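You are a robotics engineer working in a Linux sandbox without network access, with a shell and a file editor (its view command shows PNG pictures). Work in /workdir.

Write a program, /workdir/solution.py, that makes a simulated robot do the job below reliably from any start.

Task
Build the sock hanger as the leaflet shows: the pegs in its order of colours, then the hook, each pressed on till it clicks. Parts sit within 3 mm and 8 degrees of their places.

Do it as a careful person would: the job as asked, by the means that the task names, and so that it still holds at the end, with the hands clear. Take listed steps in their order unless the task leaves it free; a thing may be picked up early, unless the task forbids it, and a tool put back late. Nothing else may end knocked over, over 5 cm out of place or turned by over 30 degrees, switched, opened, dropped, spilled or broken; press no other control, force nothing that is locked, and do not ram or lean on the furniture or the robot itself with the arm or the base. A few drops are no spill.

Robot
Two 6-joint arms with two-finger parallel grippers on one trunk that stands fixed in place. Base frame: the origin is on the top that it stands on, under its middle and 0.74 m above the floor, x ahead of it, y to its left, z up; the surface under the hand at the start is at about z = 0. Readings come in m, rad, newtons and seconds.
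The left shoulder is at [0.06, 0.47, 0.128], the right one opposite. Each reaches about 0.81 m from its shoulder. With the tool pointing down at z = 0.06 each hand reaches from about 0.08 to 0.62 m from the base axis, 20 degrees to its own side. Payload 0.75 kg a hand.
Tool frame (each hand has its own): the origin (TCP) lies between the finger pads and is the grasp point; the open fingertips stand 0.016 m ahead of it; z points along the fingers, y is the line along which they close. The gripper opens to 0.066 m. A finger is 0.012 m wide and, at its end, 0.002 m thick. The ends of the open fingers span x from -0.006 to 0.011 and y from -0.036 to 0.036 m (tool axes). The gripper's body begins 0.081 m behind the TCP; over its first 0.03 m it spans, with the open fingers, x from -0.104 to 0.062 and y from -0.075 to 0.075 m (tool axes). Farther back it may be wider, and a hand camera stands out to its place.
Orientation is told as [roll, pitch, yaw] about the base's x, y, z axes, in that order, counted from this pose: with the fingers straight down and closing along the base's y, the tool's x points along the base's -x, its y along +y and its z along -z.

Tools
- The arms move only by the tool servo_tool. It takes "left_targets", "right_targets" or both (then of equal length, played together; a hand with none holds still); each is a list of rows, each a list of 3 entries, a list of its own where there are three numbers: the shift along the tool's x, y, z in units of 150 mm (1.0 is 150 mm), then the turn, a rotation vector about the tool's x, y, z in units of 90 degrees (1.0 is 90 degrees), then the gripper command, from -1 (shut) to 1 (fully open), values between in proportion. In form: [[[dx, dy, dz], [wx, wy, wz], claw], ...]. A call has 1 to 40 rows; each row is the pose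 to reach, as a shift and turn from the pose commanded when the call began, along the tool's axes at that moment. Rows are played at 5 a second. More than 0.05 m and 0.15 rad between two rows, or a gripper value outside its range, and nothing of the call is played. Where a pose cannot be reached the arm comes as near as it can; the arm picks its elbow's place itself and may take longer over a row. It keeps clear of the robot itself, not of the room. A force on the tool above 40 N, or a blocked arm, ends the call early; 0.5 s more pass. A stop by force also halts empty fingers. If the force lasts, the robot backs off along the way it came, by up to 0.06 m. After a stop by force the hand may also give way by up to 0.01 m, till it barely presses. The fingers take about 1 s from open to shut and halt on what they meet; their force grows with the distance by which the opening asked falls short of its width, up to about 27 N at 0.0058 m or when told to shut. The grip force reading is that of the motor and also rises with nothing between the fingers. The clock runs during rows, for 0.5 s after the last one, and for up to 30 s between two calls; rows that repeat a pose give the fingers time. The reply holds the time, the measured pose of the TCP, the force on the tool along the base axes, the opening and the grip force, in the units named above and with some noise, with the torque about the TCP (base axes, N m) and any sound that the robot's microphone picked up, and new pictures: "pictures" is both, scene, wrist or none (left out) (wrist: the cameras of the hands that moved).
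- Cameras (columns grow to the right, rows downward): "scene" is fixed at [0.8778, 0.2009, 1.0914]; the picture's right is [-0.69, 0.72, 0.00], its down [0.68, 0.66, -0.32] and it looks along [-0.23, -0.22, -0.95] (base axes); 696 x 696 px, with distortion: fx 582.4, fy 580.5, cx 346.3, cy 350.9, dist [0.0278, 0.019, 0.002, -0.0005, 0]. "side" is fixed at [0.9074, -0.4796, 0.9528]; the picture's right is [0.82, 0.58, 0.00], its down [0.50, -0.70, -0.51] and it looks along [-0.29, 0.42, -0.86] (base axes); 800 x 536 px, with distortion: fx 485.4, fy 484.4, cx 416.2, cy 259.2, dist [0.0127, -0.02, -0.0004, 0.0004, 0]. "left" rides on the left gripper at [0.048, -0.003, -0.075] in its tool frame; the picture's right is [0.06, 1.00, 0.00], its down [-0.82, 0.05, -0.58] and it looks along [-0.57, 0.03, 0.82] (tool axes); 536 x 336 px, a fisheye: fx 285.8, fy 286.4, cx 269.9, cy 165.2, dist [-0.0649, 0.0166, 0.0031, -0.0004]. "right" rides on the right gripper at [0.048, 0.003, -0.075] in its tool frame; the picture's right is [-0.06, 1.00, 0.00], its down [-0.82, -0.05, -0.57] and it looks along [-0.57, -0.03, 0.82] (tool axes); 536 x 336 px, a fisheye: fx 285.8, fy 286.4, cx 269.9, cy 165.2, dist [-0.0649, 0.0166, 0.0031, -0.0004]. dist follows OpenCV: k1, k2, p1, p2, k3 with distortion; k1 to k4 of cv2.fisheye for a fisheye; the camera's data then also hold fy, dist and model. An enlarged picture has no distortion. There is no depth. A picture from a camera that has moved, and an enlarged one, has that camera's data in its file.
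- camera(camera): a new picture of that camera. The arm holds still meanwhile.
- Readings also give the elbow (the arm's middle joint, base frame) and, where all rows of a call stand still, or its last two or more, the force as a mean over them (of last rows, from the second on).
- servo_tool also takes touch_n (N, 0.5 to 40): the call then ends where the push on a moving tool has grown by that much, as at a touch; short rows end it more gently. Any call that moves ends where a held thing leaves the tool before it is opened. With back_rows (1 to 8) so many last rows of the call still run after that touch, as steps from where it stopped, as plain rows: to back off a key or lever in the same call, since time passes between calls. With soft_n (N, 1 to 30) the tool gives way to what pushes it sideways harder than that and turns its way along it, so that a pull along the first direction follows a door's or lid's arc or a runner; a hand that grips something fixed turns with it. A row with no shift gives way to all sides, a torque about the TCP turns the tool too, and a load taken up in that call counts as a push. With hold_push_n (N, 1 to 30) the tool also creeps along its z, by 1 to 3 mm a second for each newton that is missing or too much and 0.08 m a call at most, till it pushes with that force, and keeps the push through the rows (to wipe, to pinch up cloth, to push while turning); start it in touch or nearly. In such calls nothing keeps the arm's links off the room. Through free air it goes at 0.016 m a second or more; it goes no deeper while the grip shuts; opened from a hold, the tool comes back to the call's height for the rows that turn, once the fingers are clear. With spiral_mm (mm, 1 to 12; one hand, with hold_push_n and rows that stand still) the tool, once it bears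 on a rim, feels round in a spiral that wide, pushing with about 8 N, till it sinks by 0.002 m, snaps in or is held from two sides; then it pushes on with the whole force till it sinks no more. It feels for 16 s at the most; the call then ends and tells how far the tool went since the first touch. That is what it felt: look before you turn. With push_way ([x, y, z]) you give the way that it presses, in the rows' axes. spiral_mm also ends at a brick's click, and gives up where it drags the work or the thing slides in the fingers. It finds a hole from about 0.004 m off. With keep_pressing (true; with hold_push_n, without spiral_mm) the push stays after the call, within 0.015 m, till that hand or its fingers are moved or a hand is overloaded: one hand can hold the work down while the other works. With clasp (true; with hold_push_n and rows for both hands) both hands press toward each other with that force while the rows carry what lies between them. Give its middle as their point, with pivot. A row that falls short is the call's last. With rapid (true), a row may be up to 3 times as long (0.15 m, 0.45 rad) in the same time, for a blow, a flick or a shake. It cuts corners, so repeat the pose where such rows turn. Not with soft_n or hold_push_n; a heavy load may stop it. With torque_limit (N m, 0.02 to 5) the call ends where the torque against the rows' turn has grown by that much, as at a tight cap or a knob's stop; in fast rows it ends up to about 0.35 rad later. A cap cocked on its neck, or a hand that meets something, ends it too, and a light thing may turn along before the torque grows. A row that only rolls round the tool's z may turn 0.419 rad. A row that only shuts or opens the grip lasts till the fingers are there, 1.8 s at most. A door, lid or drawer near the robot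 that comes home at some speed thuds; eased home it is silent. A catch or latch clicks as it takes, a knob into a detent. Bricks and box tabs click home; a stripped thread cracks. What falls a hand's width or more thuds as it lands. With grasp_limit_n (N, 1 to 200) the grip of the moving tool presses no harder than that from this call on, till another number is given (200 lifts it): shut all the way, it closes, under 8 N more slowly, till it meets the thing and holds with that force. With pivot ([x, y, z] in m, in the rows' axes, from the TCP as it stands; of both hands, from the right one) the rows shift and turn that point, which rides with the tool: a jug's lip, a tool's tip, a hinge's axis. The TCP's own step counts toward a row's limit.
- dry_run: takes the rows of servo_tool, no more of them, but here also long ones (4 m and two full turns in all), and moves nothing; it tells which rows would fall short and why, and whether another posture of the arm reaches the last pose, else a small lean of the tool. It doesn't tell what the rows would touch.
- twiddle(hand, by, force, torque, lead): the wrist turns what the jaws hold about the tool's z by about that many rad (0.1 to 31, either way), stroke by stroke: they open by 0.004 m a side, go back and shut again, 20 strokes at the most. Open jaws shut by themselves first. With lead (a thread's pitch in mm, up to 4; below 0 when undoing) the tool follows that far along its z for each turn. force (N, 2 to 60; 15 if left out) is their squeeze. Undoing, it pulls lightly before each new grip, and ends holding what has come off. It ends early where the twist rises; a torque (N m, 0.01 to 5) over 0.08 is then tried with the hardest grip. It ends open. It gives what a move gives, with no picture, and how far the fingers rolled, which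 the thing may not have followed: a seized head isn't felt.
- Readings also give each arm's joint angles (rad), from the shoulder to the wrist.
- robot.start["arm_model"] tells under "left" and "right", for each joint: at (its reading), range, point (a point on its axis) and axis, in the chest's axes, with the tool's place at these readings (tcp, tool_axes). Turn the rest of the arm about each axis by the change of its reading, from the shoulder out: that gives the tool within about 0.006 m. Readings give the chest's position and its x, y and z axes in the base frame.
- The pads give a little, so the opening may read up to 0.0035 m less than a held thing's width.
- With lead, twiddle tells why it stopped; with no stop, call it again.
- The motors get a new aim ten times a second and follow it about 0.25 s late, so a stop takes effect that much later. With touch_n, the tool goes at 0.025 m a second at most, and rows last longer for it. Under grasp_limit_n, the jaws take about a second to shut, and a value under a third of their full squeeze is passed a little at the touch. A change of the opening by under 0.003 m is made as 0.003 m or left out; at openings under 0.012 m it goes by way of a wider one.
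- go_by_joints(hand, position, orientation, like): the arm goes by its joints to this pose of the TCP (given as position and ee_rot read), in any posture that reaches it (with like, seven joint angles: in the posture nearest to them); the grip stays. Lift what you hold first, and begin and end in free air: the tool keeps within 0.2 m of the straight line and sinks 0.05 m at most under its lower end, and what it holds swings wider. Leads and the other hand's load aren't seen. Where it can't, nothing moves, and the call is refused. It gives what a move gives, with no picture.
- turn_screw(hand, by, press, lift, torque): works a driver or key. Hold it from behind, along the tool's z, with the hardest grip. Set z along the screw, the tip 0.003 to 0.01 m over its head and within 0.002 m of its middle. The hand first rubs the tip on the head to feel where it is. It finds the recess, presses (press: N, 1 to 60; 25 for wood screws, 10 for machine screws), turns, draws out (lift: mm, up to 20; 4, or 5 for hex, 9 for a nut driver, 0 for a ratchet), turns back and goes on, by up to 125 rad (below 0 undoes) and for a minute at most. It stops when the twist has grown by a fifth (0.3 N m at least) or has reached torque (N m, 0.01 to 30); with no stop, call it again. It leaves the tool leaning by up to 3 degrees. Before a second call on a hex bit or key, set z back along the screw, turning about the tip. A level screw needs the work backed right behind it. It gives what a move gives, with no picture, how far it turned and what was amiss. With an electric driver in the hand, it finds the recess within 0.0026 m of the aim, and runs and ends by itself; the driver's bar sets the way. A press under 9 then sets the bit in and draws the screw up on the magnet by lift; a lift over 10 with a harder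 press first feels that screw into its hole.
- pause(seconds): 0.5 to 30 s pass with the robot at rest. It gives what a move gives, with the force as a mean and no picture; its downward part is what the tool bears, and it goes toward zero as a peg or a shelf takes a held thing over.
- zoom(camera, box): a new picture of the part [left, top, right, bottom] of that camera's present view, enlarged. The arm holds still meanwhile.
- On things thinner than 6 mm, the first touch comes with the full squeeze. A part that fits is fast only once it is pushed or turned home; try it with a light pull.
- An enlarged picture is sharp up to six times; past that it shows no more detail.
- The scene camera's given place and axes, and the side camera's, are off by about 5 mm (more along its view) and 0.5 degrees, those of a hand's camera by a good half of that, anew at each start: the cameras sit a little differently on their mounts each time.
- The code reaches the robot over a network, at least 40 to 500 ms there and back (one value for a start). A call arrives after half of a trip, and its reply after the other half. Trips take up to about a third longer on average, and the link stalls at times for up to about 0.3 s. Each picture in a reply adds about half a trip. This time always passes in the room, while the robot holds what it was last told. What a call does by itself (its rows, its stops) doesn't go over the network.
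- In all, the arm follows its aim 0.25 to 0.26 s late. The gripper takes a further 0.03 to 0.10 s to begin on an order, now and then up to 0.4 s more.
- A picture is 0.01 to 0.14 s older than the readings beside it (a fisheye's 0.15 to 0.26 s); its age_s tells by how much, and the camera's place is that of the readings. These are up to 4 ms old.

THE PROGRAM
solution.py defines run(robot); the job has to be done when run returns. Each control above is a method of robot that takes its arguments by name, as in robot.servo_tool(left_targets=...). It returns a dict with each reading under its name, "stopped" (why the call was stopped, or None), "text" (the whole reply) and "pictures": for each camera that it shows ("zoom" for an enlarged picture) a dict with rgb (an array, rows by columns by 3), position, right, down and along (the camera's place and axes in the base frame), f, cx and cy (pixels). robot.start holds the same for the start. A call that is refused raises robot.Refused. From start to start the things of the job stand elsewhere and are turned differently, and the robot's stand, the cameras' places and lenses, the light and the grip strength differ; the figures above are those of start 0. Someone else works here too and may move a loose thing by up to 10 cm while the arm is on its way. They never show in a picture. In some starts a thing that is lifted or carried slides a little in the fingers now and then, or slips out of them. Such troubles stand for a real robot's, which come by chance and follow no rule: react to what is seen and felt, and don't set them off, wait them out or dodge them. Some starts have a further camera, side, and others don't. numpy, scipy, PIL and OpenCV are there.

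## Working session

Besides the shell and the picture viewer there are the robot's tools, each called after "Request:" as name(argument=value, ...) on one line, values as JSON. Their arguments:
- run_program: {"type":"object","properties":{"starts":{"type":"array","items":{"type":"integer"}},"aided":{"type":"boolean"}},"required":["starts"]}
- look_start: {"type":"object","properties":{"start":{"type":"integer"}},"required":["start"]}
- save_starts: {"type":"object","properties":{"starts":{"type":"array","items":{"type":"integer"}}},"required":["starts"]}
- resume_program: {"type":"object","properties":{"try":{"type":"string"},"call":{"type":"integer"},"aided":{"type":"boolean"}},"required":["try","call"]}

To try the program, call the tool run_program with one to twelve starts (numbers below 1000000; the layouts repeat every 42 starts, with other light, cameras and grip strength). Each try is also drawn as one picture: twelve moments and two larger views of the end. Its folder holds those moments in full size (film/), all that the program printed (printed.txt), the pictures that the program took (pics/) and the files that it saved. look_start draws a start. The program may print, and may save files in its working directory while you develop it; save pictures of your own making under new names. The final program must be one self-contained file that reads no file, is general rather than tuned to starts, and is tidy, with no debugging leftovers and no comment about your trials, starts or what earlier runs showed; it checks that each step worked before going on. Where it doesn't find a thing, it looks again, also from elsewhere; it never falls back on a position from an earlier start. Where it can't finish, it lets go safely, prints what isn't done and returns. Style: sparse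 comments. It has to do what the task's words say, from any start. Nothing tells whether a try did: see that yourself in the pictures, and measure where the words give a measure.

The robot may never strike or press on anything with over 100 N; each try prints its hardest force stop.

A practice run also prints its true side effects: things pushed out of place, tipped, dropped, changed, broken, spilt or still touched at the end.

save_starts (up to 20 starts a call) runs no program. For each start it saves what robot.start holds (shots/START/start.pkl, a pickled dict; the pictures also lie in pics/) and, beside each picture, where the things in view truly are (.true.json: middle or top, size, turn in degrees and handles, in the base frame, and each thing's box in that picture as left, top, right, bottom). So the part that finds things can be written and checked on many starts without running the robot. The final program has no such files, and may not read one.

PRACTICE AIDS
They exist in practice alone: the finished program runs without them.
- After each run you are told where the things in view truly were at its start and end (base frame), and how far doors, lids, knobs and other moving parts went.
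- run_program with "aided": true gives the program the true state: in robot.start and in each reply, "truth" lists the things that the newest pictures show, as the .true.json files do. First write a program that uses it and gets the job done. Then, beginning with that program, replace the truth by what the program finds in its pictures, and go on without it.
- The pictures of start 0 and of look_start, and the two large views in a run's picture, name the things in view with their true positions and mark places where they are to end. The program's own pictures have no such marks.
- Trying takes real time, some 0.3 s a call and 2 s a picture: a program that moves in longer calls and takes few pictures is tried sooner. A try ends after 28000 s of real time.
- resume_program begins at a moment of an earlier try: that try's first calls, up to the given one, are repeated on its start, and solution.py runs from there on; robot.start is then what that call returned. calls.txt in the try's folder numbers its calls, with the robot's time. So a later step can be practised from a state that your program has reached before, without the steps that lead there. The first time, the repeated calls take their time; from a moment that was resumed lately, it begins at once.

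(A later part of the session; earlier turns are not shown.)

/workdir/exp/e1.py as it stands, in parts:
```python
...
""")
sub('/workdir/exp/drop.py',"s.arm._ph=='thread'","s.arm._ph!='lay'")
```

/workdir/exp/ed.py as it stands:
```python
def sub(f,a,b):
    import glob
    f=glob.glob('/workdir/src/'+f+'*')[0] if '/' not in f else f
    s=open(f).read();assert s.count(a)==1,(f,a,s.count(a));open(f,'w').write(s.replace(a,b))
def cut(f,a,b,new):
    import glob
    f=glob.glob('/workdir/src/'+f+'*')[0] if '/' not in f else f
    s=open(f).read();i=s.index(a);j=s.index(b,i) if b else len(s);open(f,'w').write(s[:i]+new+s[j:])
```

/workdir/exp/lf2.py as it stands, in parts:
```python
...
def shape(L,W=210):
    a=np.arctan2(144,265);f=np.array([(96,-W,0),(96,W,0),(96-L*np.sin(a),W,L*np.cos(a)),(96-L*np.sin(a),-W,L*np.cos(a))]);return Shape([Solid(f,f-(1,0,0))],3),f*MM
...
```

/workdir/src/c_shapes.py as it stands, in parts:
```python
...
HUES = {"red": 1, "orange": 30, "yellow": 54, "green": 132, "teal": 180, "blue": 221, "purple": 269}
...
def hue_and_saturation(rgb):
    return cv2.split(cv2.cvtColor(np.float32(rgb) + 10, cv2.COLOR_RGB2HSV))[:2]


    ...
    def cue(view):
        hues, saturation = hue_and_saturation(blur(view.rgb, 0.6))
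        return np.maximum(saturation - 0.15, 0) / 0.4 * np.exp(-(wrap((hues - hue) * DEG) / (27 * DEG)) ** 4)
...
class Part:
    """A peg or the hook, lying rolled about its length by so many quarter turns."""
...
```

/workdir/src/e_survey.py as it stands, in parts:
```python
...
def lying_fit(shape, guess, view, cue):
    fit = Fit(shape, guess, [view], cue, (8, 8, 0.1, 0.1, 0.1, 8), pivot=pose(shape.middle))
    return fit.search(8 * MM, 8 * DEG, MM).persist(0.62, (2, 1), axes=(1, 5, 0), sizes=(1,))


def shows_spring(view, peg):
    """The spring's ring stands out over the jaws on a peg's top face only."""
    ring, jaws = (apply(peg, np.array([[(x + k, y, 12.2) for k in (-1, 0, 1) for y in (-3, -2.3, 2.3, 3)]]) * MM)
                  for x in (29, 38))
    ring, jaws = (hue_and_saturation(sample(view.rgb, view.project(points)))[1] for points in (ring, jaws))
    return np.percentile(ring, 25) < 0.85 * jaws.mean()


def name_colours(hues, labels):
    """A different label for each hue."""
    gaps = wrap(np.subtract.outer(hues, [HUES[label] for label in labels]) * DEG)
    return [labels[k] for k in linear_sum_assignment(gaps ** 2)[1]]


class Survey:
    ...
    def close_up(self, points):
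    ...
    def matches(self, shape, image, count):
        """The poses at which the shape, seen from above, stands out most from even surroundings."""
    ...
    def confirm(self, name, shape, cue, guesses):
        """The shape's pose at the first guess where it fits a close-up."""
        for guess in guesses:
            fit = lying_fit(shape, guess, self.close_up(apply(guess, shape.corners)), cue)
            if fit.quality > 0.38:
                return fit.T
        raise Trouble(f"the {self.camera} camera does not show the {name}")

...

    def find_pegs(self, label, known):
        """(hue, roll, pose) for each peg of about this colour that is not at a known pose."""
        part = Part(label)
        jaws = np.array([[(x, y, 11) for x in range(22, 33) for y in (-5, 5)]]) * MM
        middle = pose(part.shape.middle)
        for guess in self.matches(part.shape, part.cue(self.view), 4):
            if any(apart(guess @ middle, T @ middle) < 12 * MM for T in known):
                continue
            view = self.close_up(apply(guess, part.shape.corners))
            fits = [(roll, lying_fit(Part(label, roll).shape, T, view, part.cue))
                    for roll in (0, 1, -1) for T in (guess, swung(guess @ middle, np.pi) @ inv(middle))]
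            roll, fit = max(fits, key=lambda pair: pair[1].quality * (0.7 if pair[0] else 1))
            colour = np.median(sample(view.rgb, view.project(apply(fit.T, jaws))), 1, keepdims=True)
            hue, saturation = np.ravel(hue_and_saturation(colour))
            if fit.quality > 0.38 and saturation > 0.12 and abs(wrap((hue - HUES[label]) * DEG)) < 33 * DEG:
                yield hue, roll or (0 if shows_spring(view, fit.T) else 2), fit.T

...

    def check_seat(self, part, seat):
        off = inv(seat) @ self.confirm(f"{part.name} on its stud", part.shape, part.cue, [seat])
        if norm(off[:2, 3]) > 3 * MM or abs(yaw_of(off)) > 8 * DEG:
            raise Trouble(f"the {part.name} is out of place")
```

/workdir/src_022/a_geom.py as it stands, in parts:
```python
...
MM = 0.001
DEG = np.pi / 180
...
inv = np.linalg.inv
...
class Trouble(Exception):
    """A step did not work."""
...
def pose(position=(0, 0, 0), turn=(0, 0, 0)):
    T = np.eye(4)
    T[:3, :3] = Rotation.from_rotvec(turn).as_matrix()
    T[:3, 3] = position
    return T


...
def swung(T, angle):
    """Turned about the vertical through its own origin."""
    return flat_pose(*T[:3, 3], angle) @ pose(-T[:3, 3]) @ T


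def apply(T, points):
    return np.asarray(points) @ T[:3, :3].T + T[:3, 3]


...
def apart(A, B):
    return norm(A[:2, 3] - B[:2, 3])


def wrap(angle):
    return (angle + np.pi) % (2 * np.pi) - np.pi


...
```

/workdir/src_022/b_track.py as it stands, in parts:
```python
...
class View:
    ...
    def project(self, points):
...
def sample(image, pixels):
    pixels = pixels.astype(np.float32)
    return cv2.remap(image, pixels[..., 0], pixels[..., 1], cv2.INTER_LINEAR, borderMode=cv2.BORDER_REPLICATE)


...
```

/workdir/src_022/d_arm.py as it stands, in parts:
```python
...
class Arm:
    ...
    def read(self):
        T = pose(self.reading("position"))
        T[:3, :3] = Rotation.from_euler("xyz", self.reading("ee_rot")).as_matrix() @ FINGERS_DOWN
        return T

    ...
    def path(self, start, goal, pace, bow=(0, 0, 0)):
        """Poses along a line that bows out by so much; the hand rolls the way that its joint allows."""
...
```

```bash
cd /workdir && cat > /tmp/e.py <<'E'
import sys;sys.path.insert(0,'/workdir/exp')
from ed import sub,cut
cut('e','    def find_pegs(','    def check_seat','''    def find_pegs(self, label, known, quality):
        """(hue, roll, pose) for each peg of about this colour that fits so well and is not at a known pose."""
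        part = Part(label)
        jaws = np.array([[(x, y, 11) for x in range(22, 33) for y in (-5, 5)]]) * MM
        middle = pose(part.shape.middle)
        for guess in self.matches(part.shape, part.cue(self.view), 4):
            if any(apart(guess @ middle, T @ middle) < 12 * MM for T in known):
                continue
            view = self.close_up(apply(guess, part.shape.corners))
            fits = [(roll, lying_fit(Part(label, roll).shape, T, view, part.cue))
                    for roll in (0, 1, -1) for T in (guess, swung(guess @ middle, np.pi) @ inv(middle))]
            roll, fit = max(fits, key=lambda pair: pair[1].quality * (0.7 if pair[0] else 1))
            colour = np.median(sample(view.rgb, view.project(apply(fit.T, jaws))), 1, keepdims=True)
            hue, saturation = np.ravel(hue_and_saturation(colour))
            if fit.quality > quality and saturation > 0.12 and abs(wrap((hue - HUES[label]) * DEG)) < 33 * DEG:
                yield hue, roll or (0 if shows_spring(view, fit.T) else 2), fit.T

    def find_part(self, part, mounted):
        """The part as it lies, and its pose. A peg that could pass for another colour is held against that one."""
        if part.is_hook:
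            guesses = self.matches(part.shape, part.cue(self.view), 6)
            return part, self.confirm(part.name, part.shape, part.cue, guesses)
        loose = [label for label in HUES if label not in mounted]
        for quality in (0.56, 0.44):
            sought, known, hues, rolls = [part.label], list(mounted.values()), [], []
            for label in sought:
                for hue, roll, T in self.find_pegs(label, known, quality):
                    hues, rolls = hues + [hue], rolls + [(roll, T)]
                    known.append(T)
                    labels = name_colours(hues, loose)
                    if part.label in labels:
                        roll, T = rolls[labels.index(part.label)]
                        return Part(part.label, roll), T
                    sought += set(labels) - set(sought)
        raise Trouble(f"the {self.camera} camera does not show the {part.name}")

''')
E
python3 /tmp/e.py && ./mk && cp -r src src_023; grep -n -B12 -A6 "sits badly" runs/022_start159/log.txt | cut -c1-220; grep -n -B8 -A6 "TROUBLE in play" runs/022_start161/log.txt | cut -c1-220; grep -n "TROUBLE" runs/022_start1{45,56,63,67,76}/log.txt | cut -c1-200
```

```text
157-   end [ -1.5   0.6  -0.4   0.3   1.0   0.2] t482 F[ -1.2  -1.0  -0.3] w15.5 
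158-survey scene pic 207 leaflet (172 74 -2) frame (407 43 -2) 94 93 75
159-   part blue peg (515 19 -100)  72 25x7 50x7 31x7 50x7 35x7
160-PLAN blue peg left lean 35 mount m25
161-  take 
162-   loose [-37.8   0.7  52.9] moved [  0.1  -0.7   1.2  -0.2  -0.5   0.5] 88 t510 F[ -7.0   4.0  -0.7] w65.7 
163-   loose [ -0.6  -3.5  20.9] moved [ -0.7  -0.2   1.0  -0.2  -0.5   0.5] 87 t513 F[ -6.3   4.9   0.0] w31.6 
164-   loose [  0.2  -1.3   3.3] moved [ -0.9  -0.2   0.9  -0.2  -0.5   0.5] 87 t515 F[ -8.0   4.7   0.1] w31.6 
165-   loose [  0.4  -0.6  -1.6] moved [ -0.8  -0.2   0.6  -0.1  -0.6   0.5] 87 t517 F[ -6.4   4.6   1.0] w31.6 
166-   loose [  0.4  -0.9  -3.6] moved [ -0.6   0.0   0.9  -0.0  -0.5   0.6] 85 t519 F[  7.7  -6.3  -0.3] w31.6 
167-   loose [ -0.7  -0.4  -2.0] moved [ -0.9  -0.3   0.8  -0.1  -0.6   0.5] 87 t520 F[ -1.7  -0.1  -2.3] w31.6 
168-   loose [  0.7  -0.0   0.3] moved [ -0.6  -0.0   0.8  -0.2  -0.5   0.5] 87 t522 F[  2.7  -2.8  -1.1] w31.6 
169:TROUBLE in pick_up the blue peg sits badly in the fingers q 40 23
170-  lower 
171-   end [  1.3   3.0   7.5   0.5  -0.5   0.4] t537 F[  5.1  -2.9   2.2] w15.5 
172-survey scene pic 227 leaflet (172 74 -2) frame (407 43 -2) 94 93 75
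173-   part blue peg (518 14 -100)  72 26x7 50x7 32x7 50x7 25x7
174-PLAN blue peg left lean 35 mount m23
175-  take 
147-   loose [ -8.1   4.0  58.3] moved [  2.3  -8.6   2.9  -2.2   3.7   0.7] 70 t554 F[ -3.7  -1.2  -0.4] w65.7 
148-   loose [ -0.6  -1.7  21.4] moved [  1.9  -7.6   2.3  -2.0   1.2   1.1] 80 t558 F[ -4.1  -0.8   0.1] w31.5 
149-   loose [ -0.8  -1.1   5.5] moved [  2.5  -6.4   2.4  -1.6   1.1   1.1] 79 t561 F[  1.2   0.3   1.2] w31.5 
150-   loose [ -0.7   0.4  -0.5] moved [  2.4  -6.0   2.2  -1.7   1.2   1.1] 78 t563 F[  0.0   0.1   1.4] w31.5 
151-  lay 80 80
152-   frame [ -2.7  -0.6  72.1   0.8   2.2   0.5] corr [  2.7  -0.3  -2.5] held [  0.9   0.7  -0.3] 77 77 79 79 36/23 34/26 36/21 54/44 t574 F[ -1.9  -4.8  -0.2] w15.6 
153-  lower 
154-  TEXT servo_tool stopped in row 5 (right hand): the held thing left the tool; the commanded pose is now the measured one
155:TROUBLE in play the right arm was stopped: stopped in row 5 (right hand): the held thing left the tool; the commanded pose is now the measured one q 
156-survey scene pic 203 leaflet (194 23 3) frame (499 -10 -1) 94 95 83
157-   part blue peg (362 -21 -73)  75 27x7 50x7 35x7 55x7 32x7
158-PLAN blue peg left lean 15 mount m18
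159-  take 
160-   loose [-16.2  -0.1  59.9] moved [ -2.3  -0.4   2.7  -0.6   0.5   0.9] 81 t610 F[ -2.8   5.0  -0.3] w65.7 
161-   loose [ -3.1  -1.0  21.3] moved [ -2.1   0.4   2.8  -0.5   0.5   1.1] 80 t614 F[ -2.9   4.5   0.1] w31.5 
runs/022_start145/log.txt:138:TROUBLE in sight_loose the teal peg is not where it was seen q 9x25
runs/022_start156/log.txt:212:TROUBLE in sight_loose the purple peg is not where it was seen q 9x25
runs/022_start163/log.txt:48:TROUBLE in pick_up the orange peg slid in the fingers q 65 51
runs/022_start163/log.txt:189:TROUBLE in pick_up the blue peg slid in the fingers q 83 22
runs/022_start163/log.txt:202:TROUBLE in thread the blue peg slid in the fingers q 
runs/022_start163/log.txt:238:TROUBLE in pick_up the purple peg slid in the fingers q 81 35
runs/022_start167/log.txt:158:TROUBLE in pick_up the teal peg slid in the fingers q 85 44
runs/022_start176/log.txt:173:TROUBLE in sight_loose the blue peg is not where it was seen q 3x25
```

```bash
cd /workdir && cat src/*.py > /tmp/s.py && awk 'length>118{print FILENAME": "FNR": "length}' src/*.py; python3 - <<'E'
import ast,collections,re
s=open('/tmp/s.py').read();t=ast.parse(s)
names=collections.Counter(re.findall(r'[A-Za-z_]\w*',s))
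for n in ast.walk(t):
    if isinstance(n,(ast.FunctionDef,ast.ClassDef)) and names[n.name]<2:print('unused',n.name)
    if isinstance(n,ast.Name) and isinstance(n.ctx,ast.Store) and names[n.id]<2:print('unused var',n.id)
    if isinstance(n,ast.Attribute) and isinstance(n.ctx,ast.Store) and names[n.attr]<2:print('unused attr',n.attr)
for f in ast.walk(t):
    if isinstance(f,ast.FunctionDef):
        loads={n.id for n in ast.walk(f) if isinstance(n,ast.Name) and isinstance(n.ctx,ast.Load)}
        st={n.id for n in ast.walk(f) if isinstance(n,ast.Name) and isinstance(n.ctx,ast.Store)}|{a.arg for a in f.args.args}
        u=st-loads-{'self','_'}
        if u:print(f.name,u)
E
```

```text
unused run
unused __enter__
unused __exit__
```

Request:
run_program(starts=[158,148,180,181,182,183,184,185,186,187,188,189])

```text
start 158: the program ran to its end; ended at 757 s after 530 calls; force stops 0; side effects: none; picture: runs/023_start158/film.png
truly, at the start (base frame, m): sock hanger frame middle [0.483, 0.029, 0.009], turned 97.0 degrees; red sock peg middle [0.466, -0.287, 0.011], turned 77.0 degrees; orange sock peg middle [0.567, 0.372, 0.011], turned 83.0 degrees; yellow sock peg middle [0.573, -0.312, 0.011], turned 77.0 degrees; green sock peg middle [0.548, -0.419, 0.011], turned 77.0 degrees; teal sock peg middle [0.576, 0.436, 0.011], turned 83.0 degrees; blue sock peg middle [0.441, -0.394, 0.011], turned 77.0 degrees; purple sock peg middle [0.559, 0.307, 0.011], turned 83.0 degrees; hanger hook middle [0.454, 0.387, 0.01], turned 83.0 degrees; hanger leaflet middle [0.194, -0.018, 0.133], turned 87.0 degrees; hanger peg tray middle [0.51, -0.354, 0.007], turned 77.0 degrees; hanger hook tray middle [0.511, 0.379, 0.007], turned 83.0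 degrees
truly, at the end (base frame, m): sock hanger frame middle [0.475, 0.033, 0.009], turned 97.0 degrees; red sock peg middle [0.552, -0.109, 0.011], turned 97.0 degrees; orange sock peg middle [0.547, -0.059, 0.012], turned 97.0 degrees; yellow sock peg middle [0.541, -0.01, 0.011], turned 96.0 degrees; green sock peg middle [0.535, 0.04, 0.012], turned 97.0 degrees; teal sock peg middle [0.53, 0.09, 0.012], turned 97.0 degrees; blue sock peg middle [0.524, 0.139, 0.012], turned 96.0 degrees; purple sock peg middle [0.518, 0.189, 0.012], turned 97.0 degrees; hanger hook middle [0.413, 0.025, 0.011], turned 98.0 degrees; hanger hook tray middle [0.511, 0.379, 0.007], turned 83.0 degrees; hanger peg tray middle [0.51, -0.354, 0.007], turned 77.0 degrees
The sock hanger is built.
real 1334 s

start 148: the program ran to its end; ended at 749 s after 591 calls; force stops 0; side effects: none; picture: runs/023_start148/film.png
truly, at the start (base frame, m): sock hanger frame middle [0.478, 0.061, 0.009], turned 91.0 degrees; red sock peg middle [0.436, -0.275, 0.011], turned 120.0 degrees; orange sock peg middle [0.573, 0.443, 0.011], turned 107.0 degrees; yellow sock peg middle [0.532, -0.221, 0.011], turned 120.0 degrees; green sock peg middle [0.586, -0.316, 0.011], turned 120.0 degrees; teal sock peg middle [0.553, 0.506, 0.011], turned 107.0 degrees; blue sock peg middle [0.491, -0.371, 0.011], turned 120.0 degrees; purple sock peg middle [0.592, 0.381, 0.011], turned 107.0 degrees; hanger hook middle [0.463, 0.409, 0.01], turned 107.0 degrees; hanger leaflet middle [0.203, 0.087, 0.133], turned 90.0 degrees; hanger hook tray middle [0.518, 0.427, 0.007], turned 107.0 degrees; hanger peg tray middle [0.514, -0.294, 0.007], turned 120.0 degrees
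truly, at the end (base frame, m): sock hanger frame middle [0.458, 0.066, 0.009], turned 91.0 degrees; red sock peg middle [0.521, -0.083, 0.012], turned 91.0 degrees; orange sock peg middle [0.52, -0.033, 0.012], turned 90.0 degrees; yellow sock peg middle [0.519, 0.017, 0.012], turned 91.0 degrees; green sock peg middle [0.518, 0.067, 0.012], turned 91.0 degrees; teal sock peg middle [0.517, 0.117, 0.011], turned 91.0 degrees; blue sock peg middle [0.517, 0.167, 0.011], turned 91.0 degrees; purple sock peg middle [0.516, 0.217, 0.012], turned 91.0 degrees; hanger hook middle [0.395, 0.065, 0.011], turned 91.0 degrees; hanger hook tray middle [0.518, 0.427, 0.007], turned 107.0 degrees; hanger peg tray middle [0.514, -0.294, 0.007], turned 120.0 degrees
The sock hanger is built.
real 1340 s

start 180: the program ran to its end; ended at 818 s after 596 calls; force stops 0; side effects: none; picture: runs/023_start180/film.png
truly, at the start (base frame, m): sock hanger frame middle [0.482, 0.02, 0.009], turned 100.0 degrees; red sock peg middle [0.425, -0.297, 0.011], turned 113.0 degrees; orange sock peg middle [0.58, 0.349, 0.011], turned 98.0 degrees; yellow sock peg middle [0.526, -0.254, 0.011], turned 113.0 degrees; green sock peg middle [0.57, -0.355, 0.011], turned 113.0 degrees; teal sock peg middle [0.571, 0.414, 0.011], turned 98.0 degrees; blue sock peg middle [0.469, -0.398, 0.011], turned 113.0 degrees; purple sock peg middle [0.589, 0.285, 0.011], turned 98.0 degrees; hanger hook middle [0.467, 0.334, 0.01], turned 98.0 degrees; hanger leaflet middle [0.19, 0.022, 0.133], turned 80.0 degrees; hanger peg tray middle [0.5, -0.325, 0.007], turned 113.0 degrees; hanger hook tray middle [0.524, 0.342, 0.007], turned 98.0 degrees
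truly, at the end (base frame, m): sock hanger frame middle [0.482, 0.041, 0.009], turned 100.0 degrees; red sock peg middle [0.568, -0.096, 0.011], turned 100.0 degrees; orange sock peg middle [0.559, -0.047, 0.011], turned 101.0 degrees; yellow sock peg middle [0.55, 0.002, 0.011], turned 100.0 degrees; green sock peg middle [0.541, 0.051, 0.011], turned 100.0 degrees; teal sock peg middle [0.532, 0.101, 0.011], turned 100.0 degrees; blue sock peg middle [0.524, 0.15, 0.012], turned 100.0 degrees; purple sock peg middle [0.515, 0.199, 0.012], turned 100.0 degrees; hanger hook middle [0.42, 0.03, 0.011], turned 100.0 degrees; hanger hook tray middle [0.524, 0.342, 0.007], turned 98.0 degrees; hanger peg tray middle [0.5, -0.325, 0.007], turned 113.0 degrees
The sock hanger is built.
real 1407 s

start 181: the program ran to its end; ended at 820 s after 561 calls; force stops 0; side effects: none; picture: runs/023_start181/film.png
truly, at the start (base frame, m): sock hanger frame middle [0.452, 0.006, 0.009], turned 103.0 degrees; red sock peg middle [0.452, -0.255, 0.011], turned 73.0 degrees; orange sock peg middle [0.57, 0.359, 0.011], turned 96.0 degrees; yellow sock peg middle [0.557, -0.287, 0.011], turned 73.0 degrees; green sock peg middle [0.526, -0.392, 0.011], turned 73.0 degrees; teal sock peg middle [0.563, 0.424, 0.011], turned 96.0 degrees; blue sock peg middle [0.42, -0.361, 0.011], turned 73.0 degrees; purple sock peg middle [0.576, 0.295, 0.011], turned 96.0 degrees; hanger hook middle [0.456, 0.348, 0.01], turned 96.0 degrees; hanger leaflet middle [0.187, 0.017, 0.133], turned 99.0 degrees; hanger peg tray middle [0.492, -0.325, 0.007], turned 73.0 degrees; hanger hook tray middle [0.513, 0.354, 0.007], turned 96.0 degrees
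truly, at the end (base frame, m): sock hanger frame middle [0.447, 0.007, 0.009], turned 103.0 degrees; red sock peg middle [0.54, -0.125, 0.011], turned 103.0 degrees; orange sock peg middle [0.529, -0.077, 0.012], turned 103.0 degrees; yellow sock peg middle [0.518, -0.028, 0.012], turned 103.0 degrees; green sock peg middle [0.506, 0.02, 0.011], turned 103.0 degrees; teal sock peg middle [0.495, 0.069, 0.012], turned 103.0 degrees; blue sock peg middle [0.483, 0.118, 0.011], turned 103.0 degrees; purple sock peg middle [0.472, 0.167, 0.012], turned 104.0 degrees; hanger hook middle [0.386, -0.008, 0.011], turned 104.0 degrees; hanger hook tray middle [0.513, 0.353, 0.007], turned 96.0 degrees; hanger peg tray middle [0.492, -0.325, 0.007], turned 73.0 degrees
The sock hanger is built.
real 1327 s

start 182: the program ran to its end; ended at 770 s after 604 calls; force stops 0; side effects: none; picture: runs/023_start182/film.png
truly, at the start (base frame, m): sock hanger frame middle [0.486, 0.02, 0.009], turned 102.0 degrees; red sock peg middle [0.471, -0.298, 0.011], turned 112.0 degrees; orange sock peg middle [0.578, 0.337, 0.011], turned 84.0 degrees; yellow sock peg middle [0.573, -0.256, 0.011], turned 112.0 degrees; green sock peg middle [0.615, -0.358, 0.011], turned 112.0 degrees; teal sock peg middle [0.584, 0.402, 0.011], turned 84.0 degrees; blue sock peg middle [0.513, -0.4, 0.011], turned 112.0 degrees; purple sock peg middle [0.571, 0.273, 0.011], turned 84.0 degrees; hanger hook middle [0.464, 0.35, 0.01], turned 84.0 degrees; hanger leaflet middle [0.209, 0.006, 0.133], turned 93.0 degrees; hanger hook tray middle [0.521, 0.344, 0.007], turned 84.0 degrees; hanger peg tray middle [0.546, -0.327, 0.007], turned 112.0 degrees
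truly, at the end (base frame, m): sock hanger frame middle [0.484, 0.051, 0.009], turned 102.0 degrees; red sock peg middle [0.574, -0.083, 0.011], turned 102.0 degrees; orange sock peg middle [0.564, -0.034, 0.011], turned 102.0 degrees; yellow sock peg middle [0.554, 0.015, 0.012], turned 102.0 degrees; green sock peg middle [0.544, 0.064, 0.011], turned 102.0 degrees; teal sock peg middle [0.533, 0.113, 0.012], turned 101.0 degrees; blue sock peg middle [0.523, 0.162, 0.012], turned 102.0 degrees; purple sock peg middle [0.513, 0.211, 0.012], turned 102.0 degrees; hanger hook middle [0.423, 0.038, 0.011], turned 102.0 degrees; hanger hook tray middle [0.521, 0.344, 0.007], turned 84.0 degrees; hanger peg tray middle [0.546, -0.327, 0.007], turned 112.0 degrees
Setback: the purple peg is not where it was seen.
The sock hanger is built.
real 1354 s

start 183: the program ran to its end; ended at 734 s after 546 calls; force stops 0; side effects: none; picture: runs/023_start183/film.png
truly, at the start (base frame, m): sock hanger frame middle [0.424, 0.043, 0.009], turned 72.0 degrees; red sock peg middle [0.372, -0.253, 0.011], turned 104.0 degrees; orange sock peg middle [0.521, 0.385, 0.011], turned 88.0 degrees; yellow sock peg middle [0.479, -0.226, 0.011], turned 104.0 degrees; green sock peg middle [0.505, -0.333, 0.011], turned 104.0 degrees; teal sock peg middle [0.524, 0.45, 0.011], turned 88.0 degrees; blue sock peg middle [0.398, -0.359, 0.011], turned 104.0 degrees; purple sock peg middle [0.518, 0.32, 0.011], turned 88.0 degrees; hanger hook middle [0.406, 0.39, 0.01], turned 88.0 degrees; hanger leaflet middle [0.19, 0.08, 0.133], turned 86.0 degrees; hanger peg tray middle [0.442, -0.292, 0.007], turned 104.0 degrees; hanger hook tray middle [0.464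, 0.387, 0.007], turned 88.0 degrees
truly, at the end (base frame, m): sock hanger frame middle [0.393, 0.067, 0.009], turned 71.0 degrees; red sock peg middle [0.402, -0.095, 0.012], turned 71.0 degrees; orange sock peg middle [0.418, -0.048, 0.011], turned 71.0 degrees; yellow sock peg middle [0.434, 0.0, 0.011], turned 72.0 degrees; green sock peg middle [0.45, 0.047, 0.012], turned 71.0 degrees; teal sock peg middle [0.466, 0.094, 0.012], turned 71.0 degrees; blue sock peg middle [0.482, 0.142, 0.011], turned 71.0 degrees; purple sock peg middle [0.498, 0.189, 0.012], turned 71.0 degrees; hanger hook middle [0.333, 0.087, 0.011], turned 71.0 degrees; hanger hook tray middle [0.464, 0.387, 0.007], turned 88.0 degrees; hanger peg tray middle [0.442, -0.292, 0.007], turned 104.0 degrees
The sock hanger is built.
real 1311 s

start 184: the program ran to its end; ended at 682 s after 543 calls; force stops 0; side effects: none; picture: runs/023_start184/film.png
truly, at the start (base frame, m): sock hanger frame middle [0.453, 0.004, 0.009], turned 107.0 degrees; red sock peg middle [0.429, -0.332, 0.011], turned 119.0 degrees; orange sock peg middle [0.561, 0.373, 0.011], turned 116.0 degrees; yellow sock peg middle [0.525, -0.279, 0.011], turned 119.0 degrees; green sock peg middle [0.578, -0.376, 0.011], turned 119.0 degrees; teal sock peg middle [0.532, 0.431, 0.011], turned 116.0 degrees; blue sock peg middle [0.481, -0.428, 0.011], turned 119.0 degrees; purple sock peg middle [0.589, 0.315, 0.011], turned 116.0 degrees; hanger hook middle [0.458, 0.323, 0.01], turned 116.0 degrees; hanger leaflet middle [0.189, -0.008, 0.133], turned 87.0 degrees; hanger hook tray middle [0.51, 0.348, 0.007], turned 116.0 degrees; hanger peg tray middle [0.506, -0.352, 0.007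], turned 119.0 degrees
truly, at the end (base frame, m): sock hanger frame middle [0.449, 0.0, 0.009], turned 107.0 degrees; red sock peg middle [0.55, -0.126, 0.011], turned 107.0 degrees; orange sock peg middle [0.536, -0.078, 0.011], turned 107.0 degrees; yellow sock peg middle [0.521, -0.031, 0.012], turned 107.0 degrees; green sock peg middle [0.507, 0.017, 0.012], turned 107.0 degrees; teal sock peg middle [0.492, 0.065, 0.012], turned 107.0 degrees; blue sock peg middle [0.478, 0.113, 0.012], turned 106.0 degrees; purple sock peg middle [0.463, 0.161, 0.012], turned 107.0 degrees; hanger hook middle [0.389, -0.018, 0.011], turned 107.0 degrees; hanger peg tray middle [0.506, -0.352, 0.007], turned 119.0 degrees; hanger hook tray middle [0.51, 0.348, 0.007], turned 116.0 degrees
Setback: the orange peg is not where it was seen.
The sock hanger is built.
real 1257 s

start 185: the program ran to its end; ended at 826 s after 604 calls; force stops 0; side effects: none; picture: runs/023_start185/film.png
truly, at the start (base frame, m): sock hanger frame middle [0.439, 0.02, 0.009], turned 79.0 degrees; red sock peg middle [0.419, -0.297, 0.011], turned 109.0 degrees; orange sock peg middle [0.576, 0.348, 0.011], turned 99.0 degrees; yellow sock peg middle [0.523, -0.262, 0.011], turned 109.0 degrees; green sock peg middle [0.558, -0.366, 0.011], turned 109.0 degrees; teal sock peg middle [0.566, 0.412, 0.011], turned 99.0 degrees; blue sock peg middle [0.454, -0.401, 0.011], turned 109.0 degrees; purple sock peg middle [0.585, 0.284, 0.011], turned 99.0 degrees; hanger hook middle [0.463, 0.331, 0.01], turned 99.0 degrees; hanger leaflet middle [0.199, 0.05, 0.133], turned 84.0 degrees; hanger peg tray middle [0.492, -0.33, 0.007], turned 109.0 degrees; hanger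 hook tray middle [0.52, 0.339, 0.007], turned 99.0 degrees
truly, at the end (base frame, m): sock hanger frame middle [0.426, 0.032, 0.009], turned 79.0 degrees; red sock peg middle [0.456, -0.127, 0.012], turned 79.0 degrees; orange sock peg middle [0.466, -0.078, 0.012], turned 79.0 degrees; yellow sock peg middle [0.476, -0.029, 0.012], turned 79.0 degrees; green sock peg middle [0.486, 0.02, 0.012], turned 79.0 degrees; teal sock peg middle [0.495, 0.069, 0.011], turned 79.0 degrees; blue sock peg middle [0.505, 0.118, 0.012], turned 79.0 degrees; purple sock peg middle [0.515, 0.167, 0.012], turned 79.0 degrees; hanger hook middle [0.365, 0.044, 0.011], turned 79.0 degrees; hanger peg tray middle [0.492, -0.33, 0.007], turned 109.0 degrees; hanger hook tray middle [0.52, 0.339, 0.007], turned 99.0 degrees
Setback: the orange peg slid in the fingers.
Setback: the hook is not where it was seen.
The sock hanger is built.
real 1422 s

start 186: the program ran to its end; ended at 929 s after 611 calls; force stops 0; side effects: none; picture: runs/023_start186/film.png
truly, at the start (base frame, m): sock hanger frame middle [0.486, -0.02, 0.009], turned 90.0 degrees; red sock peg middle [0.455, -0.286, 0.011], turned 80.0 degrees; orange sock peg middle [0.575, 0.344, 0.011], turned 62.0 degrees; yellow sock peg middle [0.564, -0.304, 0.011], turned 80.0 degrees; green sock peg middle [0.546, -0.413, 0.011], turned 80.0 degrees; teal sock peg middle [0.606, 0.401, 0.011], turned 62.0 degrees; blue sock peg middle [0.437, -0.394, 0.011], turned 80.0 degrees; purple sock peg middle [0.544, 0.287, 0.011], turned 62.0 degrees; hanger hook middle [0.474, 0.398, 0.01], turned 62.0 degrees; hanger leaflet middle [0.24, 0.041, 0.133], turned 90.0 degrees; hanger peg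 tray middle [0.504, -0.35, 0.007], turned 80.0 degrees; hanger hook tray middle [0.525, 0.371, 0.007], turned 62.0 degrees
truly, at the end (base frame, m): sock hanger frame middle [0.478, -0.021, 0.009], turned 92.0 degrees; red sock peg middle [0.543, -0.17, 0.011], turned 92.0 degrees; orange sock peg middle [0.541, -0.119, 0.012], turned 92.0 degrees; yellow sock peg middle [0.54, -0.069, 0.011], turned 92.0 degrees; green sock peg middle [0.539, -0.02, 0.011], turned 92.0 degrees; teal sock peg middle [0.537, 0.03, 0.011], turned 91.0 degrees; blue sock peg middle [0.536, 0.08, 0.012], turned 92.0 degrees; purple sock peg middle [0.535, 0.13, 0.012], turned 91.0 degrees; hanger hook middle [0.415, -0.023, 0.011], turned 91.0 degrees; hanger hook tray middle [0.525, 0.371, 0.007], turned 62.0 degrees; hanger peg tray middle [0.504, -0.35, 0.007], turned 80.0 degrees
Setback: the left arm was stopped: stopped in row 6 (left hand): the held thing left the tool; the commanded pose is now the measured one.
The sock hanger is built.
real 1469 s

start 187: the program ran to its end; ended at 832 s after 601 calls; force stops 0; side effects: sh frame is still touched; sh orange does not stay where it was left; sh yellow does not stay where it was left; sh blue does not stay where it was left; sh red does not stay where it was left; sh teal does not stay where it was left; picture: runs/023_start187/film.png
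truly, at the start (base frame, m): sock hanger frame middle [0.454, -0.026, 0.009], turned 93.0 degrees; red sock peg middle [0.456, -0.296, 0.011], turned 82.0 degrees; orange sock peg middle [0.574, 0.352, 0.011], turned 81.0 degrees; yellow sock peg middle [0.565, -0.312, 0.011], turned 82.0 degrees; green sock peg middle [0.549, -0.421, 0.011], turned 82.0 degrees; teal sock peg middle [0.585, 0.416, 0.011], turned 81.0 degrees; blue sock peg middle [0.44, -0.405, 0.011], turned 82.0 degrees; purple sock peg middle [0.564, 0.288, 0.011], turned 81.0 degrees; hanger hook middle [0.462, 0.371, 0.01], turned 81.0 degrees; hanger leaflet middle [0.228, -0.003, 0.133], turned 88.0 degrees; hanger hook tray middle [0.518, 0.361, 0.007], turned 81.0 degrees; hanger peg tray middle [0.506, -0.359, 0.007], turned 82.0 degrees
truly, at the end (base frame, m): sock hanger frame middle [0.263, -0.697, 0.153], turned 91.0 degrees; red sock peg middle [0.31, -0.843, 0.105], turned 94.0 degrees; orange sock peg middle [0.308, -0.794, 0.107], turned 92.0 degrees; yellow sock peg middle [0.307, -0.745, 0.109], turned 91.0 degrees; green sock peg middle [0.306, -0.695, 0.111], turned 91.0 degrees; teal sock peg middle [0.305, -0.645, 0.113], turned 91.0 degrees; blue sock peg middle [0.304, -0.595, 0.115], turned 91.0 degrees; purple sock peg middle [0.303, -0.545, 0.118], turned 91.0 degrees; hanger hook middle [0.222, -0.7, 0.201], turned 91.0 degrees
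Not done: the side camera does not show the frame. Still to go on: hook.
real 1441 s

start 188: the program ran to its end; ended at 768 s after 554 calls; force stops 0; side effects: none; picture: runs/023_start188/film.png
truly, at the start (base frame, m): sock hanger frame middle [0.439, 0.016, 0.009], turned 74.0 degrees; red sock peg middle [0.418, -0.269, 0.011], turned 97.0 degrees; orange sock peg middle [0.564, 0.398, 0.011], turned 111.0 degrees; yellow sock peg middle [0.527, -0.256, 0.011], turned 97.0 degrees; green sock peg middle [0.54, -0.365, 0.011], turned 97.0 degrees; teal sock peg middle [0.541, 0.459, 0.011], turned 111.0 degrees; blue sock peg middle [0.431, -0.378, 0.011], turned 97.0 degrees; purple sock peg middle [0.587, 0.337, 0.011], turned 111.0 degrees; hanger hook middle [0.457, 0.358, 0.01], turned 111.0 degrees; hanger leaflet middle [0.196, 0.012, 0.133], turned 99.0 degrees; hanger peg tray middle [0.482, -0.317, 0.007], turned 97.0 degrees; hanger hook tray middle [0.511, 0.378, 0.007], turned 111.0 degrees
truly, at the end (base frame, m): sock hanger frame middle [0.433, 0.019, 0.009], turned 74.0 degrees; red sock peg middle [0.45, -0.142, 0.012], turned 74.0 degrees; orange sock peg middle [0.464, -0.094, 0.011], turned 74.0 degrees; yellow sock peg middle [0.478, -0.046, 0.012], turned 74.0 degrees; green sock peg middle [0.491, 0.002, 0.012], turned 74.0 degrees; teal sock peg middle [0.505, 0.05, 0.012], turned 74.0 degrees; blue sock peg middle [0.519, 0.098, 0.012], turned 74.0 degrees; purple sock peg middle [0.532, 0.146, 0.012], turned 74.0 degrees; hanger hook middle [0.373, 0.036, 0.011], turned 74.0 degrees; hanger hook tray middle [0.511, 0.378, 0.007], turned 111.0 degrees; hanger peg tray middle [0.482, -0.317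, 0.007], turned 97.0 degrees
Setback: the purple peg is not where it was seen.
The sock hanger is built.
real 1314 s

start 189: the program ran to its end; ended at 726 s after 535 calls; force stops 0; side effects: none; picture: runs/023_start189/film.png
truly, at the start (base frame, m): sock hanger frame middle [0.397, 0.048, 0.009], turned 86.0 degrees; red sock peg middle [0.452, -0.216, 0.011], turned 62.0 degrees; orange sock peg middle [0.524, 0.38, 0.011], turned 96.0 degrees; yellow sock peg middle [0.548, -0.268, 0.011], turned 62.0 degrees; green sock peg middle [0.496, -0.365, 0.011], turned 62.0 degrees; teal sock peg middle [0.517, 0.445, 0.011], turned 96.0 degrees; blue sock peg middle [0.399, -0.313, 0.011], turned 62.0 degrees; purple sock peg middle [0.531, 0.316, 0.011], turned 96.0 degrees; hanger hook middle [0.41, 0.369, 0.01], turned 96.0 degrees; hanger leaflet middle [0.166, 0.088, 0.133], turned 92.0 degrees; hanger hook tray middle [0.467, 0.374, 0.007], turned 96.0 degrees; hanger peg tray middle [0.477, -0.292, 0.007], turned 62.0 degrees
truly, at the end (base frame, m): sock hanger frame middle [0.399, 0.047, 0.009], turned 85.0 degrees; red sock peg middle [0.447, -0.107, 0.011], turned 86.0 degrees; orange sock peg middle [0.451, -0.058, 0.012], turned 85.0 degrees; yellow sock peg middle [0.455, -0.008, 0.012], turned 86.0 degrees; green sock peg middle [0.459, 0.042, 0.011], turned 86.0 degrees; teal sock peg middle [0.463, 0.092, 0.012], turned 86.0 degrees; blue sock peg middle [0.467, 0.142, 0.011], turned 85.0 degrees; purple sock peg middle [0.471, 0.192, 0.012], turned 86.0 degrees; hanger hook middle [0.336, 0.052, 0.011], turned 85.0 degrees; hanger hook tray middle [0.467, 0.374, 0.007], turned 96.0 degrees; hanger peg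 tray middle [0.477, -0.292, 0.007], turned 62.0 degrees
The sock hanger is built.
real 1289 s
```

```bash
cd /workdir; tail -42 runs/023_start187/log.txt | cut -c1-200; tail -32 runs/023_start187/calls.txt | cut -c1-150; ./py exp/sm.py 023 | grep -o "^023_start[0-9]* seat max [0-9. ]*\|ho[LR][^|]*$" | paste - -
```

```text
   loose [ -0.1  -0.8  -2.7] moved [  0.1   0.0   0.6   0.2   0.0  -0.2] 82 t660 F[  2.6   1.3  -0.8] w31.6 
   loose [  0.7   0.6  -0.9] moved [  0.2   0.0   0.4   0.1   0.0  -0.2] 81 t662 F[  5.6   5.8  -1.0] w31.6 
  slide 
   end [  7.9 -29.5   0.4   0.2  -0.1  -0.1] t669 F[ -1.2  -0.3   2.4] w15.5 
survey scene pic 273 leaflet (215 1 -2) frame (484 -27 4) 93 88 69
   part hook (481 370 -9)  63
PLAN hook left lean 10 relay (368 80 100) m17
  take 
   loose [-17.3   9.3  59.2] moved [  2.3  -6.9   1.9  -0.0   0.6   0.4] 77 t690 F[ -4.1   0.7   0.0] w65.7 
   loose [ -2.6  -0.2  19.7] moved [  2.6  -6.3   2.4  -0.1   0.6   0.5] 77 t694 F[ -2.8   1.0  -0.5] w37.7 
   loose [  0.9  -0.2   4.8] moved [  2.7  -6.2   2.4  -0.1   0.7   0.5] 76 t696 F[ -0.2  -0.5   1.5] w37.7 
   loose [  1.1  -0.3   0.3] moved [  3.0  -6.0   2.5   0.0   0.6   0.6] 74 t698 F[  0.5  -0.3   1.7] w37.7 
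  lay 73 73
   frame [ -1.8   0.7  68.2   0.7   0.8   0.3] corr [  3.2   0.8   0.5] held [ -0.9  -0.1  -0.0] 72 72 64 80 0/0 48/13 32/-6 16/-65 t708 F[ -3.7   5.9  -0.1] w21.6 
  lower 
   end [ -1.3  -1.3  -0.5  -0.2   0.2   0.0] t721 F[  0.4  -0.5   0.5] w21.6 
survey scene pic 289 leaflet (215 1 -2) frame (484 -27 4) 93 88 69
   part hook (369 78 99)  53x7
PLAN hook right lean 30 mount m17
  take 
   loose [-31.5   2.8  55.0] moved [ -1.8  -0.2   0.3   0.7   0.1  -0.1] 74 t745 F[ -4.2  -4.7   0.1] w65.7 
   loose [ -1.8   3.8  18.7] moved [ -2.0  -0.9   0.7   0.8   0.1  -0.2] 69 t749 F[ -3.6  -5.1   0.9] w37.7 
   loose [  0.1   0.1   4.8] moved [ -1.8  -0.9   0.8   0.8   0.1  -0.2] 68 t751 F[ -4.5  -4.8   0.3] w37.7 
   loose [ -0.2   0.4   0.3] moved [ -1.6  -1.3   1.0   0.7   0.2  -0.3] 62 t753 F[ -1.5  -1.3   0.6] w37.7 
  thread 74 33
   frame [  3.5   0.8  72.5   0.5  -0.1  -0.9] corr [ -1.4   0.8   1.6] held [  1.5   3.3  -0.5] 78 78 76 76 34/-13 45/79 43/68 37/19 t763 F[  1.8   1.1   0.9] w21.7 
   frame [ -1.6  -3.0  21.1  -0.4   0.8  -0.3] corr [ -0.2  -0.4  -0.2] held [  1.5   3.3  -0.5] 76 76 73 t767 F[  0.1   0.9   1.3] w21.7 
   frame [ -0.5  -0.4  20.0  -0.1   0.4  -0.0] corr [ -0.1   0.1  -0.1] held [  1.6   3.3  -0.5] 76 76 73 t769 F[ -2.4  -3.8   0.4] w21.7 
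   frame [  0.7   0.4  15.6  -0.1   0.1  -0.0] corr [ -0.1  -0.3   0.1] held [  1.6   3.3  -0.5] 75 75 71 t771 F[  0.3  -0.3   1.3] w21.7 
   frame [  0.6  -0.4   8.1  -0.1  -0.0  -0.3] corr [ -0.0   0.1   0.3] held [  1.5   3.3  -0.5] 76 76 68 t774 F[  0.6   1.9   0.9] w21.7 
  press 
   bear 5 dz-7.0 t776 F[  0.2   0.6   2.9] w21.7 
   bear 5 dz-0.4 t778 F[  0.9   1.7   8.7] w21.7 
   bear 5 dz-0.1 t780 F[  0.7   2.3  13.7] w21.7 
   bear 5 dz-0.3 t782 F[  1.4   2.6  18.8] w21.7 
  TEXT servo_tool heard: snap
   bear 5 dz-1.1 t784 F[  0.6   1.9  20.9] w21.7 snap
   end [ -2.3  -2.3  -0.5  -0.8   0.4  -0.0] t787 F[  1.1  -0.2   0.5] w21.7 snap
TROUBLE in confirm the scene camera does not show the frame q 93 88 13x7 11x7 7x7
TROUBLE in confirm the side camera does not show the frame q 91 90 14x7 19x7 20x7
TROUBLE in confirm the scene camera does not show the frame q 93 88 11x7 11x7 12x7
TROUBLE in confirm the side camera does not show the frame q 91 90 14x7 19x7 15x7
570 782.0 s servo_tool
571 783.9 s servo_tool
572 787.0 s servo_tool
573 793.0 s servo_tool
574 794.4 s servo_tool
575 796.3 s servo_tool
576 800.9 s servo_tool
577 801.8 s go_by_joints
578 802.0 s zoom
579 802.5 s zoom
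580 806.5 s zoom
581 807.1 s zoom
582 807.6 s zoom
583 808.2 s zoom
584 808.7 s zoom
585 812.9 s zoom
586 813.4 s zoom
587 814.0 s zoom
588 816.5 s servo_tool
589 817.4 s go_by_joints
590 819.4 s servo_tool
591 820.3 s go_by_joints
592 820.5 s zoom
593 821.0 s zoom
594 824.8 s zoom
595 825.3 s zoom
596 826.0 s zoom
597 826.5 s zoom
598 827.0 s zoom
599 830.8 s zoom
600 831.4 s zoom
601 831.9 s zoom
023_start148 seat max 0.5 0.4 0.7 	023_start158 seat max 0.2 0.3 1.2 
hoL10 4/5 18N	023_start180 seat max 0.4 0.8 0.7 
hoR35 4/5 21N	023_start181 seat max 0.3 0.5 0.4 
hoL10 5/5 20N	023_start182 seat max 0.3 0.4 0.5 
hoL10 4/6 21N	023_start183 seat max 0.4 0.3 0.8 
hoL10 4/5 25N	023_start184 seat max 0.4 0.5 0.7 
hoR10 4/5 22N	023_start185 seat max 0.3 0.1 0.4 
hoL20 4/5 26N	023_start186 seat max 0.2 0.6 0.5 
hoR10 4/4 19N	023_start187 seat max 0.3 0.6 1.2 
hoR30 4/5 20N !confirm !confirm !confirm !confirm	023_start188 seat max 0.2 0.6 0.4 
hoL10 4/5 25N	023_start189 seat max 0.5 0.2 0.5 
hoR10 4/4 21N	
```

View /workdir/runs/023_start187/film.png

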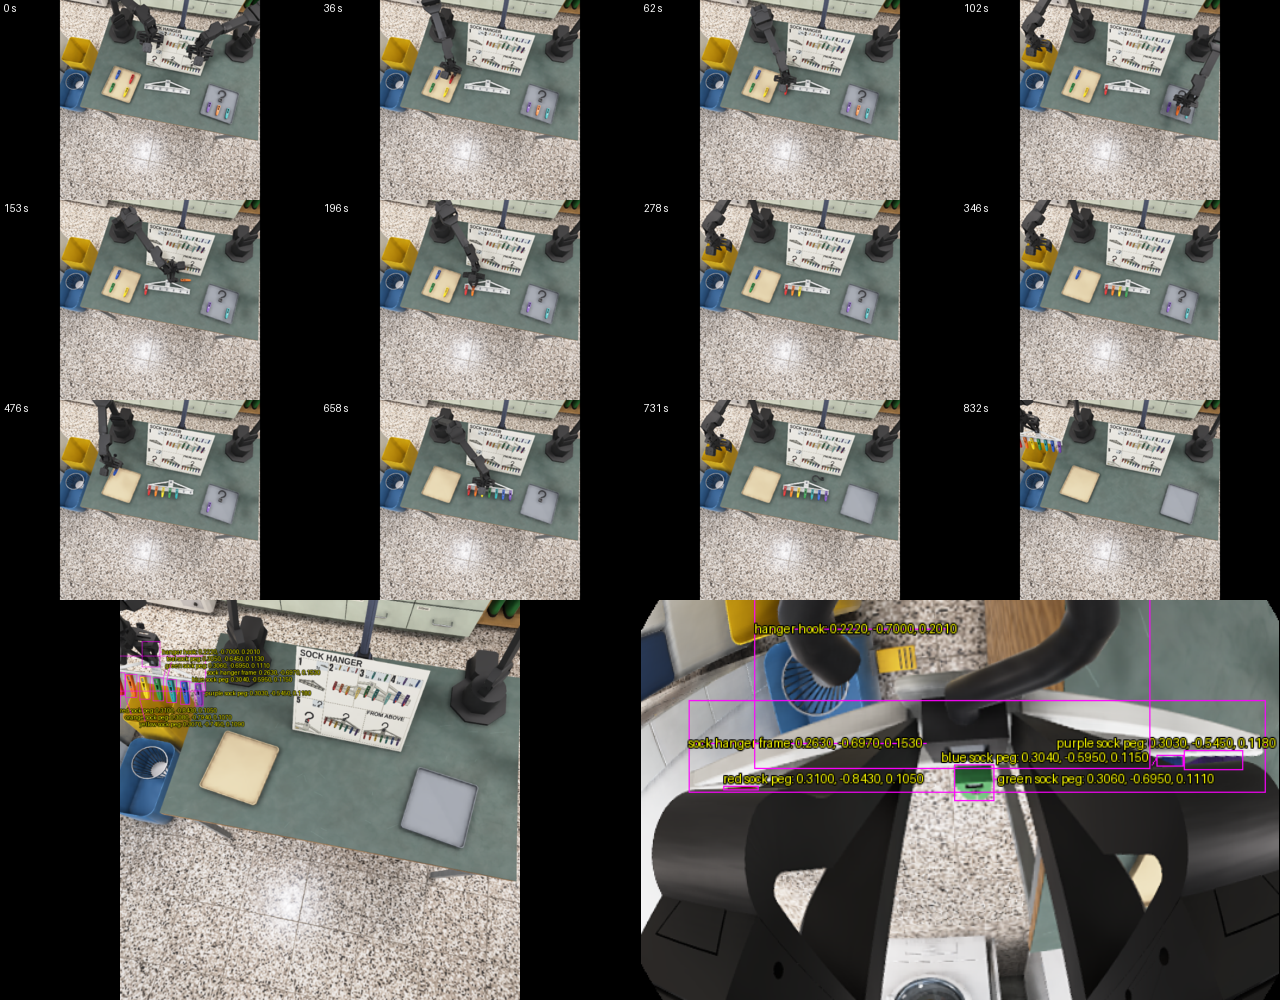

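```bash
cd /workdir && cat > solution.py <<'E'
def run(robot):
    def go(w,z=0,n=3):
        c=2*w/66-1
        r=robot.servo_tool(right_targets=[[[0,0,z/150*min(1,(k+1)/2)],[0,0,0],c] for k in range(n)])
        print(w,z,r['time_s'],r['right_gripper_width'],r['right_gripper_force'],r['right_position'])
    print(robot.start['right_gripper_width'])
    go(28);go(35.8);go(28);go(28,-20,4);go(28,-40,4);go(66)
E
```

```text
(no output)
```

Request:
resume_program(try="023_start187", call=572)

```text
start 187: the program ran to its end; ended at 805 s after 6 calls; force stops 0; side effects: sh frame is still touched; picture: runs/024_start187/film.png
truly, at the start (base frame, m): sock hanger frame middle [0.454, -0.026, 0.009], turned 93.0 degrees; red sock peg middle [0.456, -0.296, 0.011], turned 82.0 degrees; orange sock peg middle [0.574, 0.352, 0.011], turned 81.0 degrees; yellow sock peg middle [0.565, -0.312, 0.011], turned 82.0 degrees; green sock peg middle [0.549, -0.421, 0.011], turned 82.0 degrees; teal sock peg middle [0.585, 0.416, 0.011], turned 81.0 degrees; blue sock peg middle [0.44, -0.405, 0.011], turned 82.0 degrees; purple sock peg middle [0.564, 0.288, 0.011], turned 81.0 degrees; hanger hook middle [0.462, 0.371, 0.01], turned 81.0 degrees; hanger leaflet middle [0.228, -0.003, 0.133], turned 88.0 degrees; hanger hook tray middle [0.518, 0.361, 0.007], turned 81.0 degrees; hanger peg tray middle [0.506, -0.359, 0.007], turned 82.0 degrees
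truly, at the end (base frame, m): sock hanger frame middle [0.427, -0.039, 0.038], turned 93.0 degrees; red sock peg middle [0.494, -0.185, 0.024], turned 95.0 degrees; orange sock peg middle [0.491, -0.135, 0.023], turned 94.0 degrees; yellow sock peg middle [0.488, -0.086, 0.022], turned 93.0 degrees; green sock peg middle [0.485, -0.036, 0.021], turned 93.0 degrees; teal sock peg middle [0.482, 0.014, 0.02], turned 93.0 degrees; blue sock peg middle [0.479, 0.064, 0.019], turned 93.0 degrees; purple sock peg middle [0.476, 0.114, 0.018], turned 94.0 degrees; hanger hook middle [0.368, -0.042, 0.06], turned 93.0 degrees; hanger leaflet middle [0.228, -0.003, 0.133], turned 88.0 degrees; hanger hook tray middle [0.518, 0.361, 0.007], turned 81.0 degrees; hanger peg tray middle [0.506, -0.359, 0.007], turned 82.0 degrees
0.0217
28 0 788.2 0.0265 0.0 [0.4225, -0.0328, 0.028]
35.8 0 794.3 0.0267 0.2 [0.423, -0.0325, 0.028]
28 0 795.6 0.0267 0.0 [0.4229, -0.0325, 0.028]
28 -20 797.1 0.0267 0.1 [0.4138, -0.0347, 0.0328]
28 -40 798.5 0.0272 0.2 [0.3932, -0.0344, 0.0684]
66 0 804.5 0.0272 0.0 [0.392, -0.0353, 0.0689]
```

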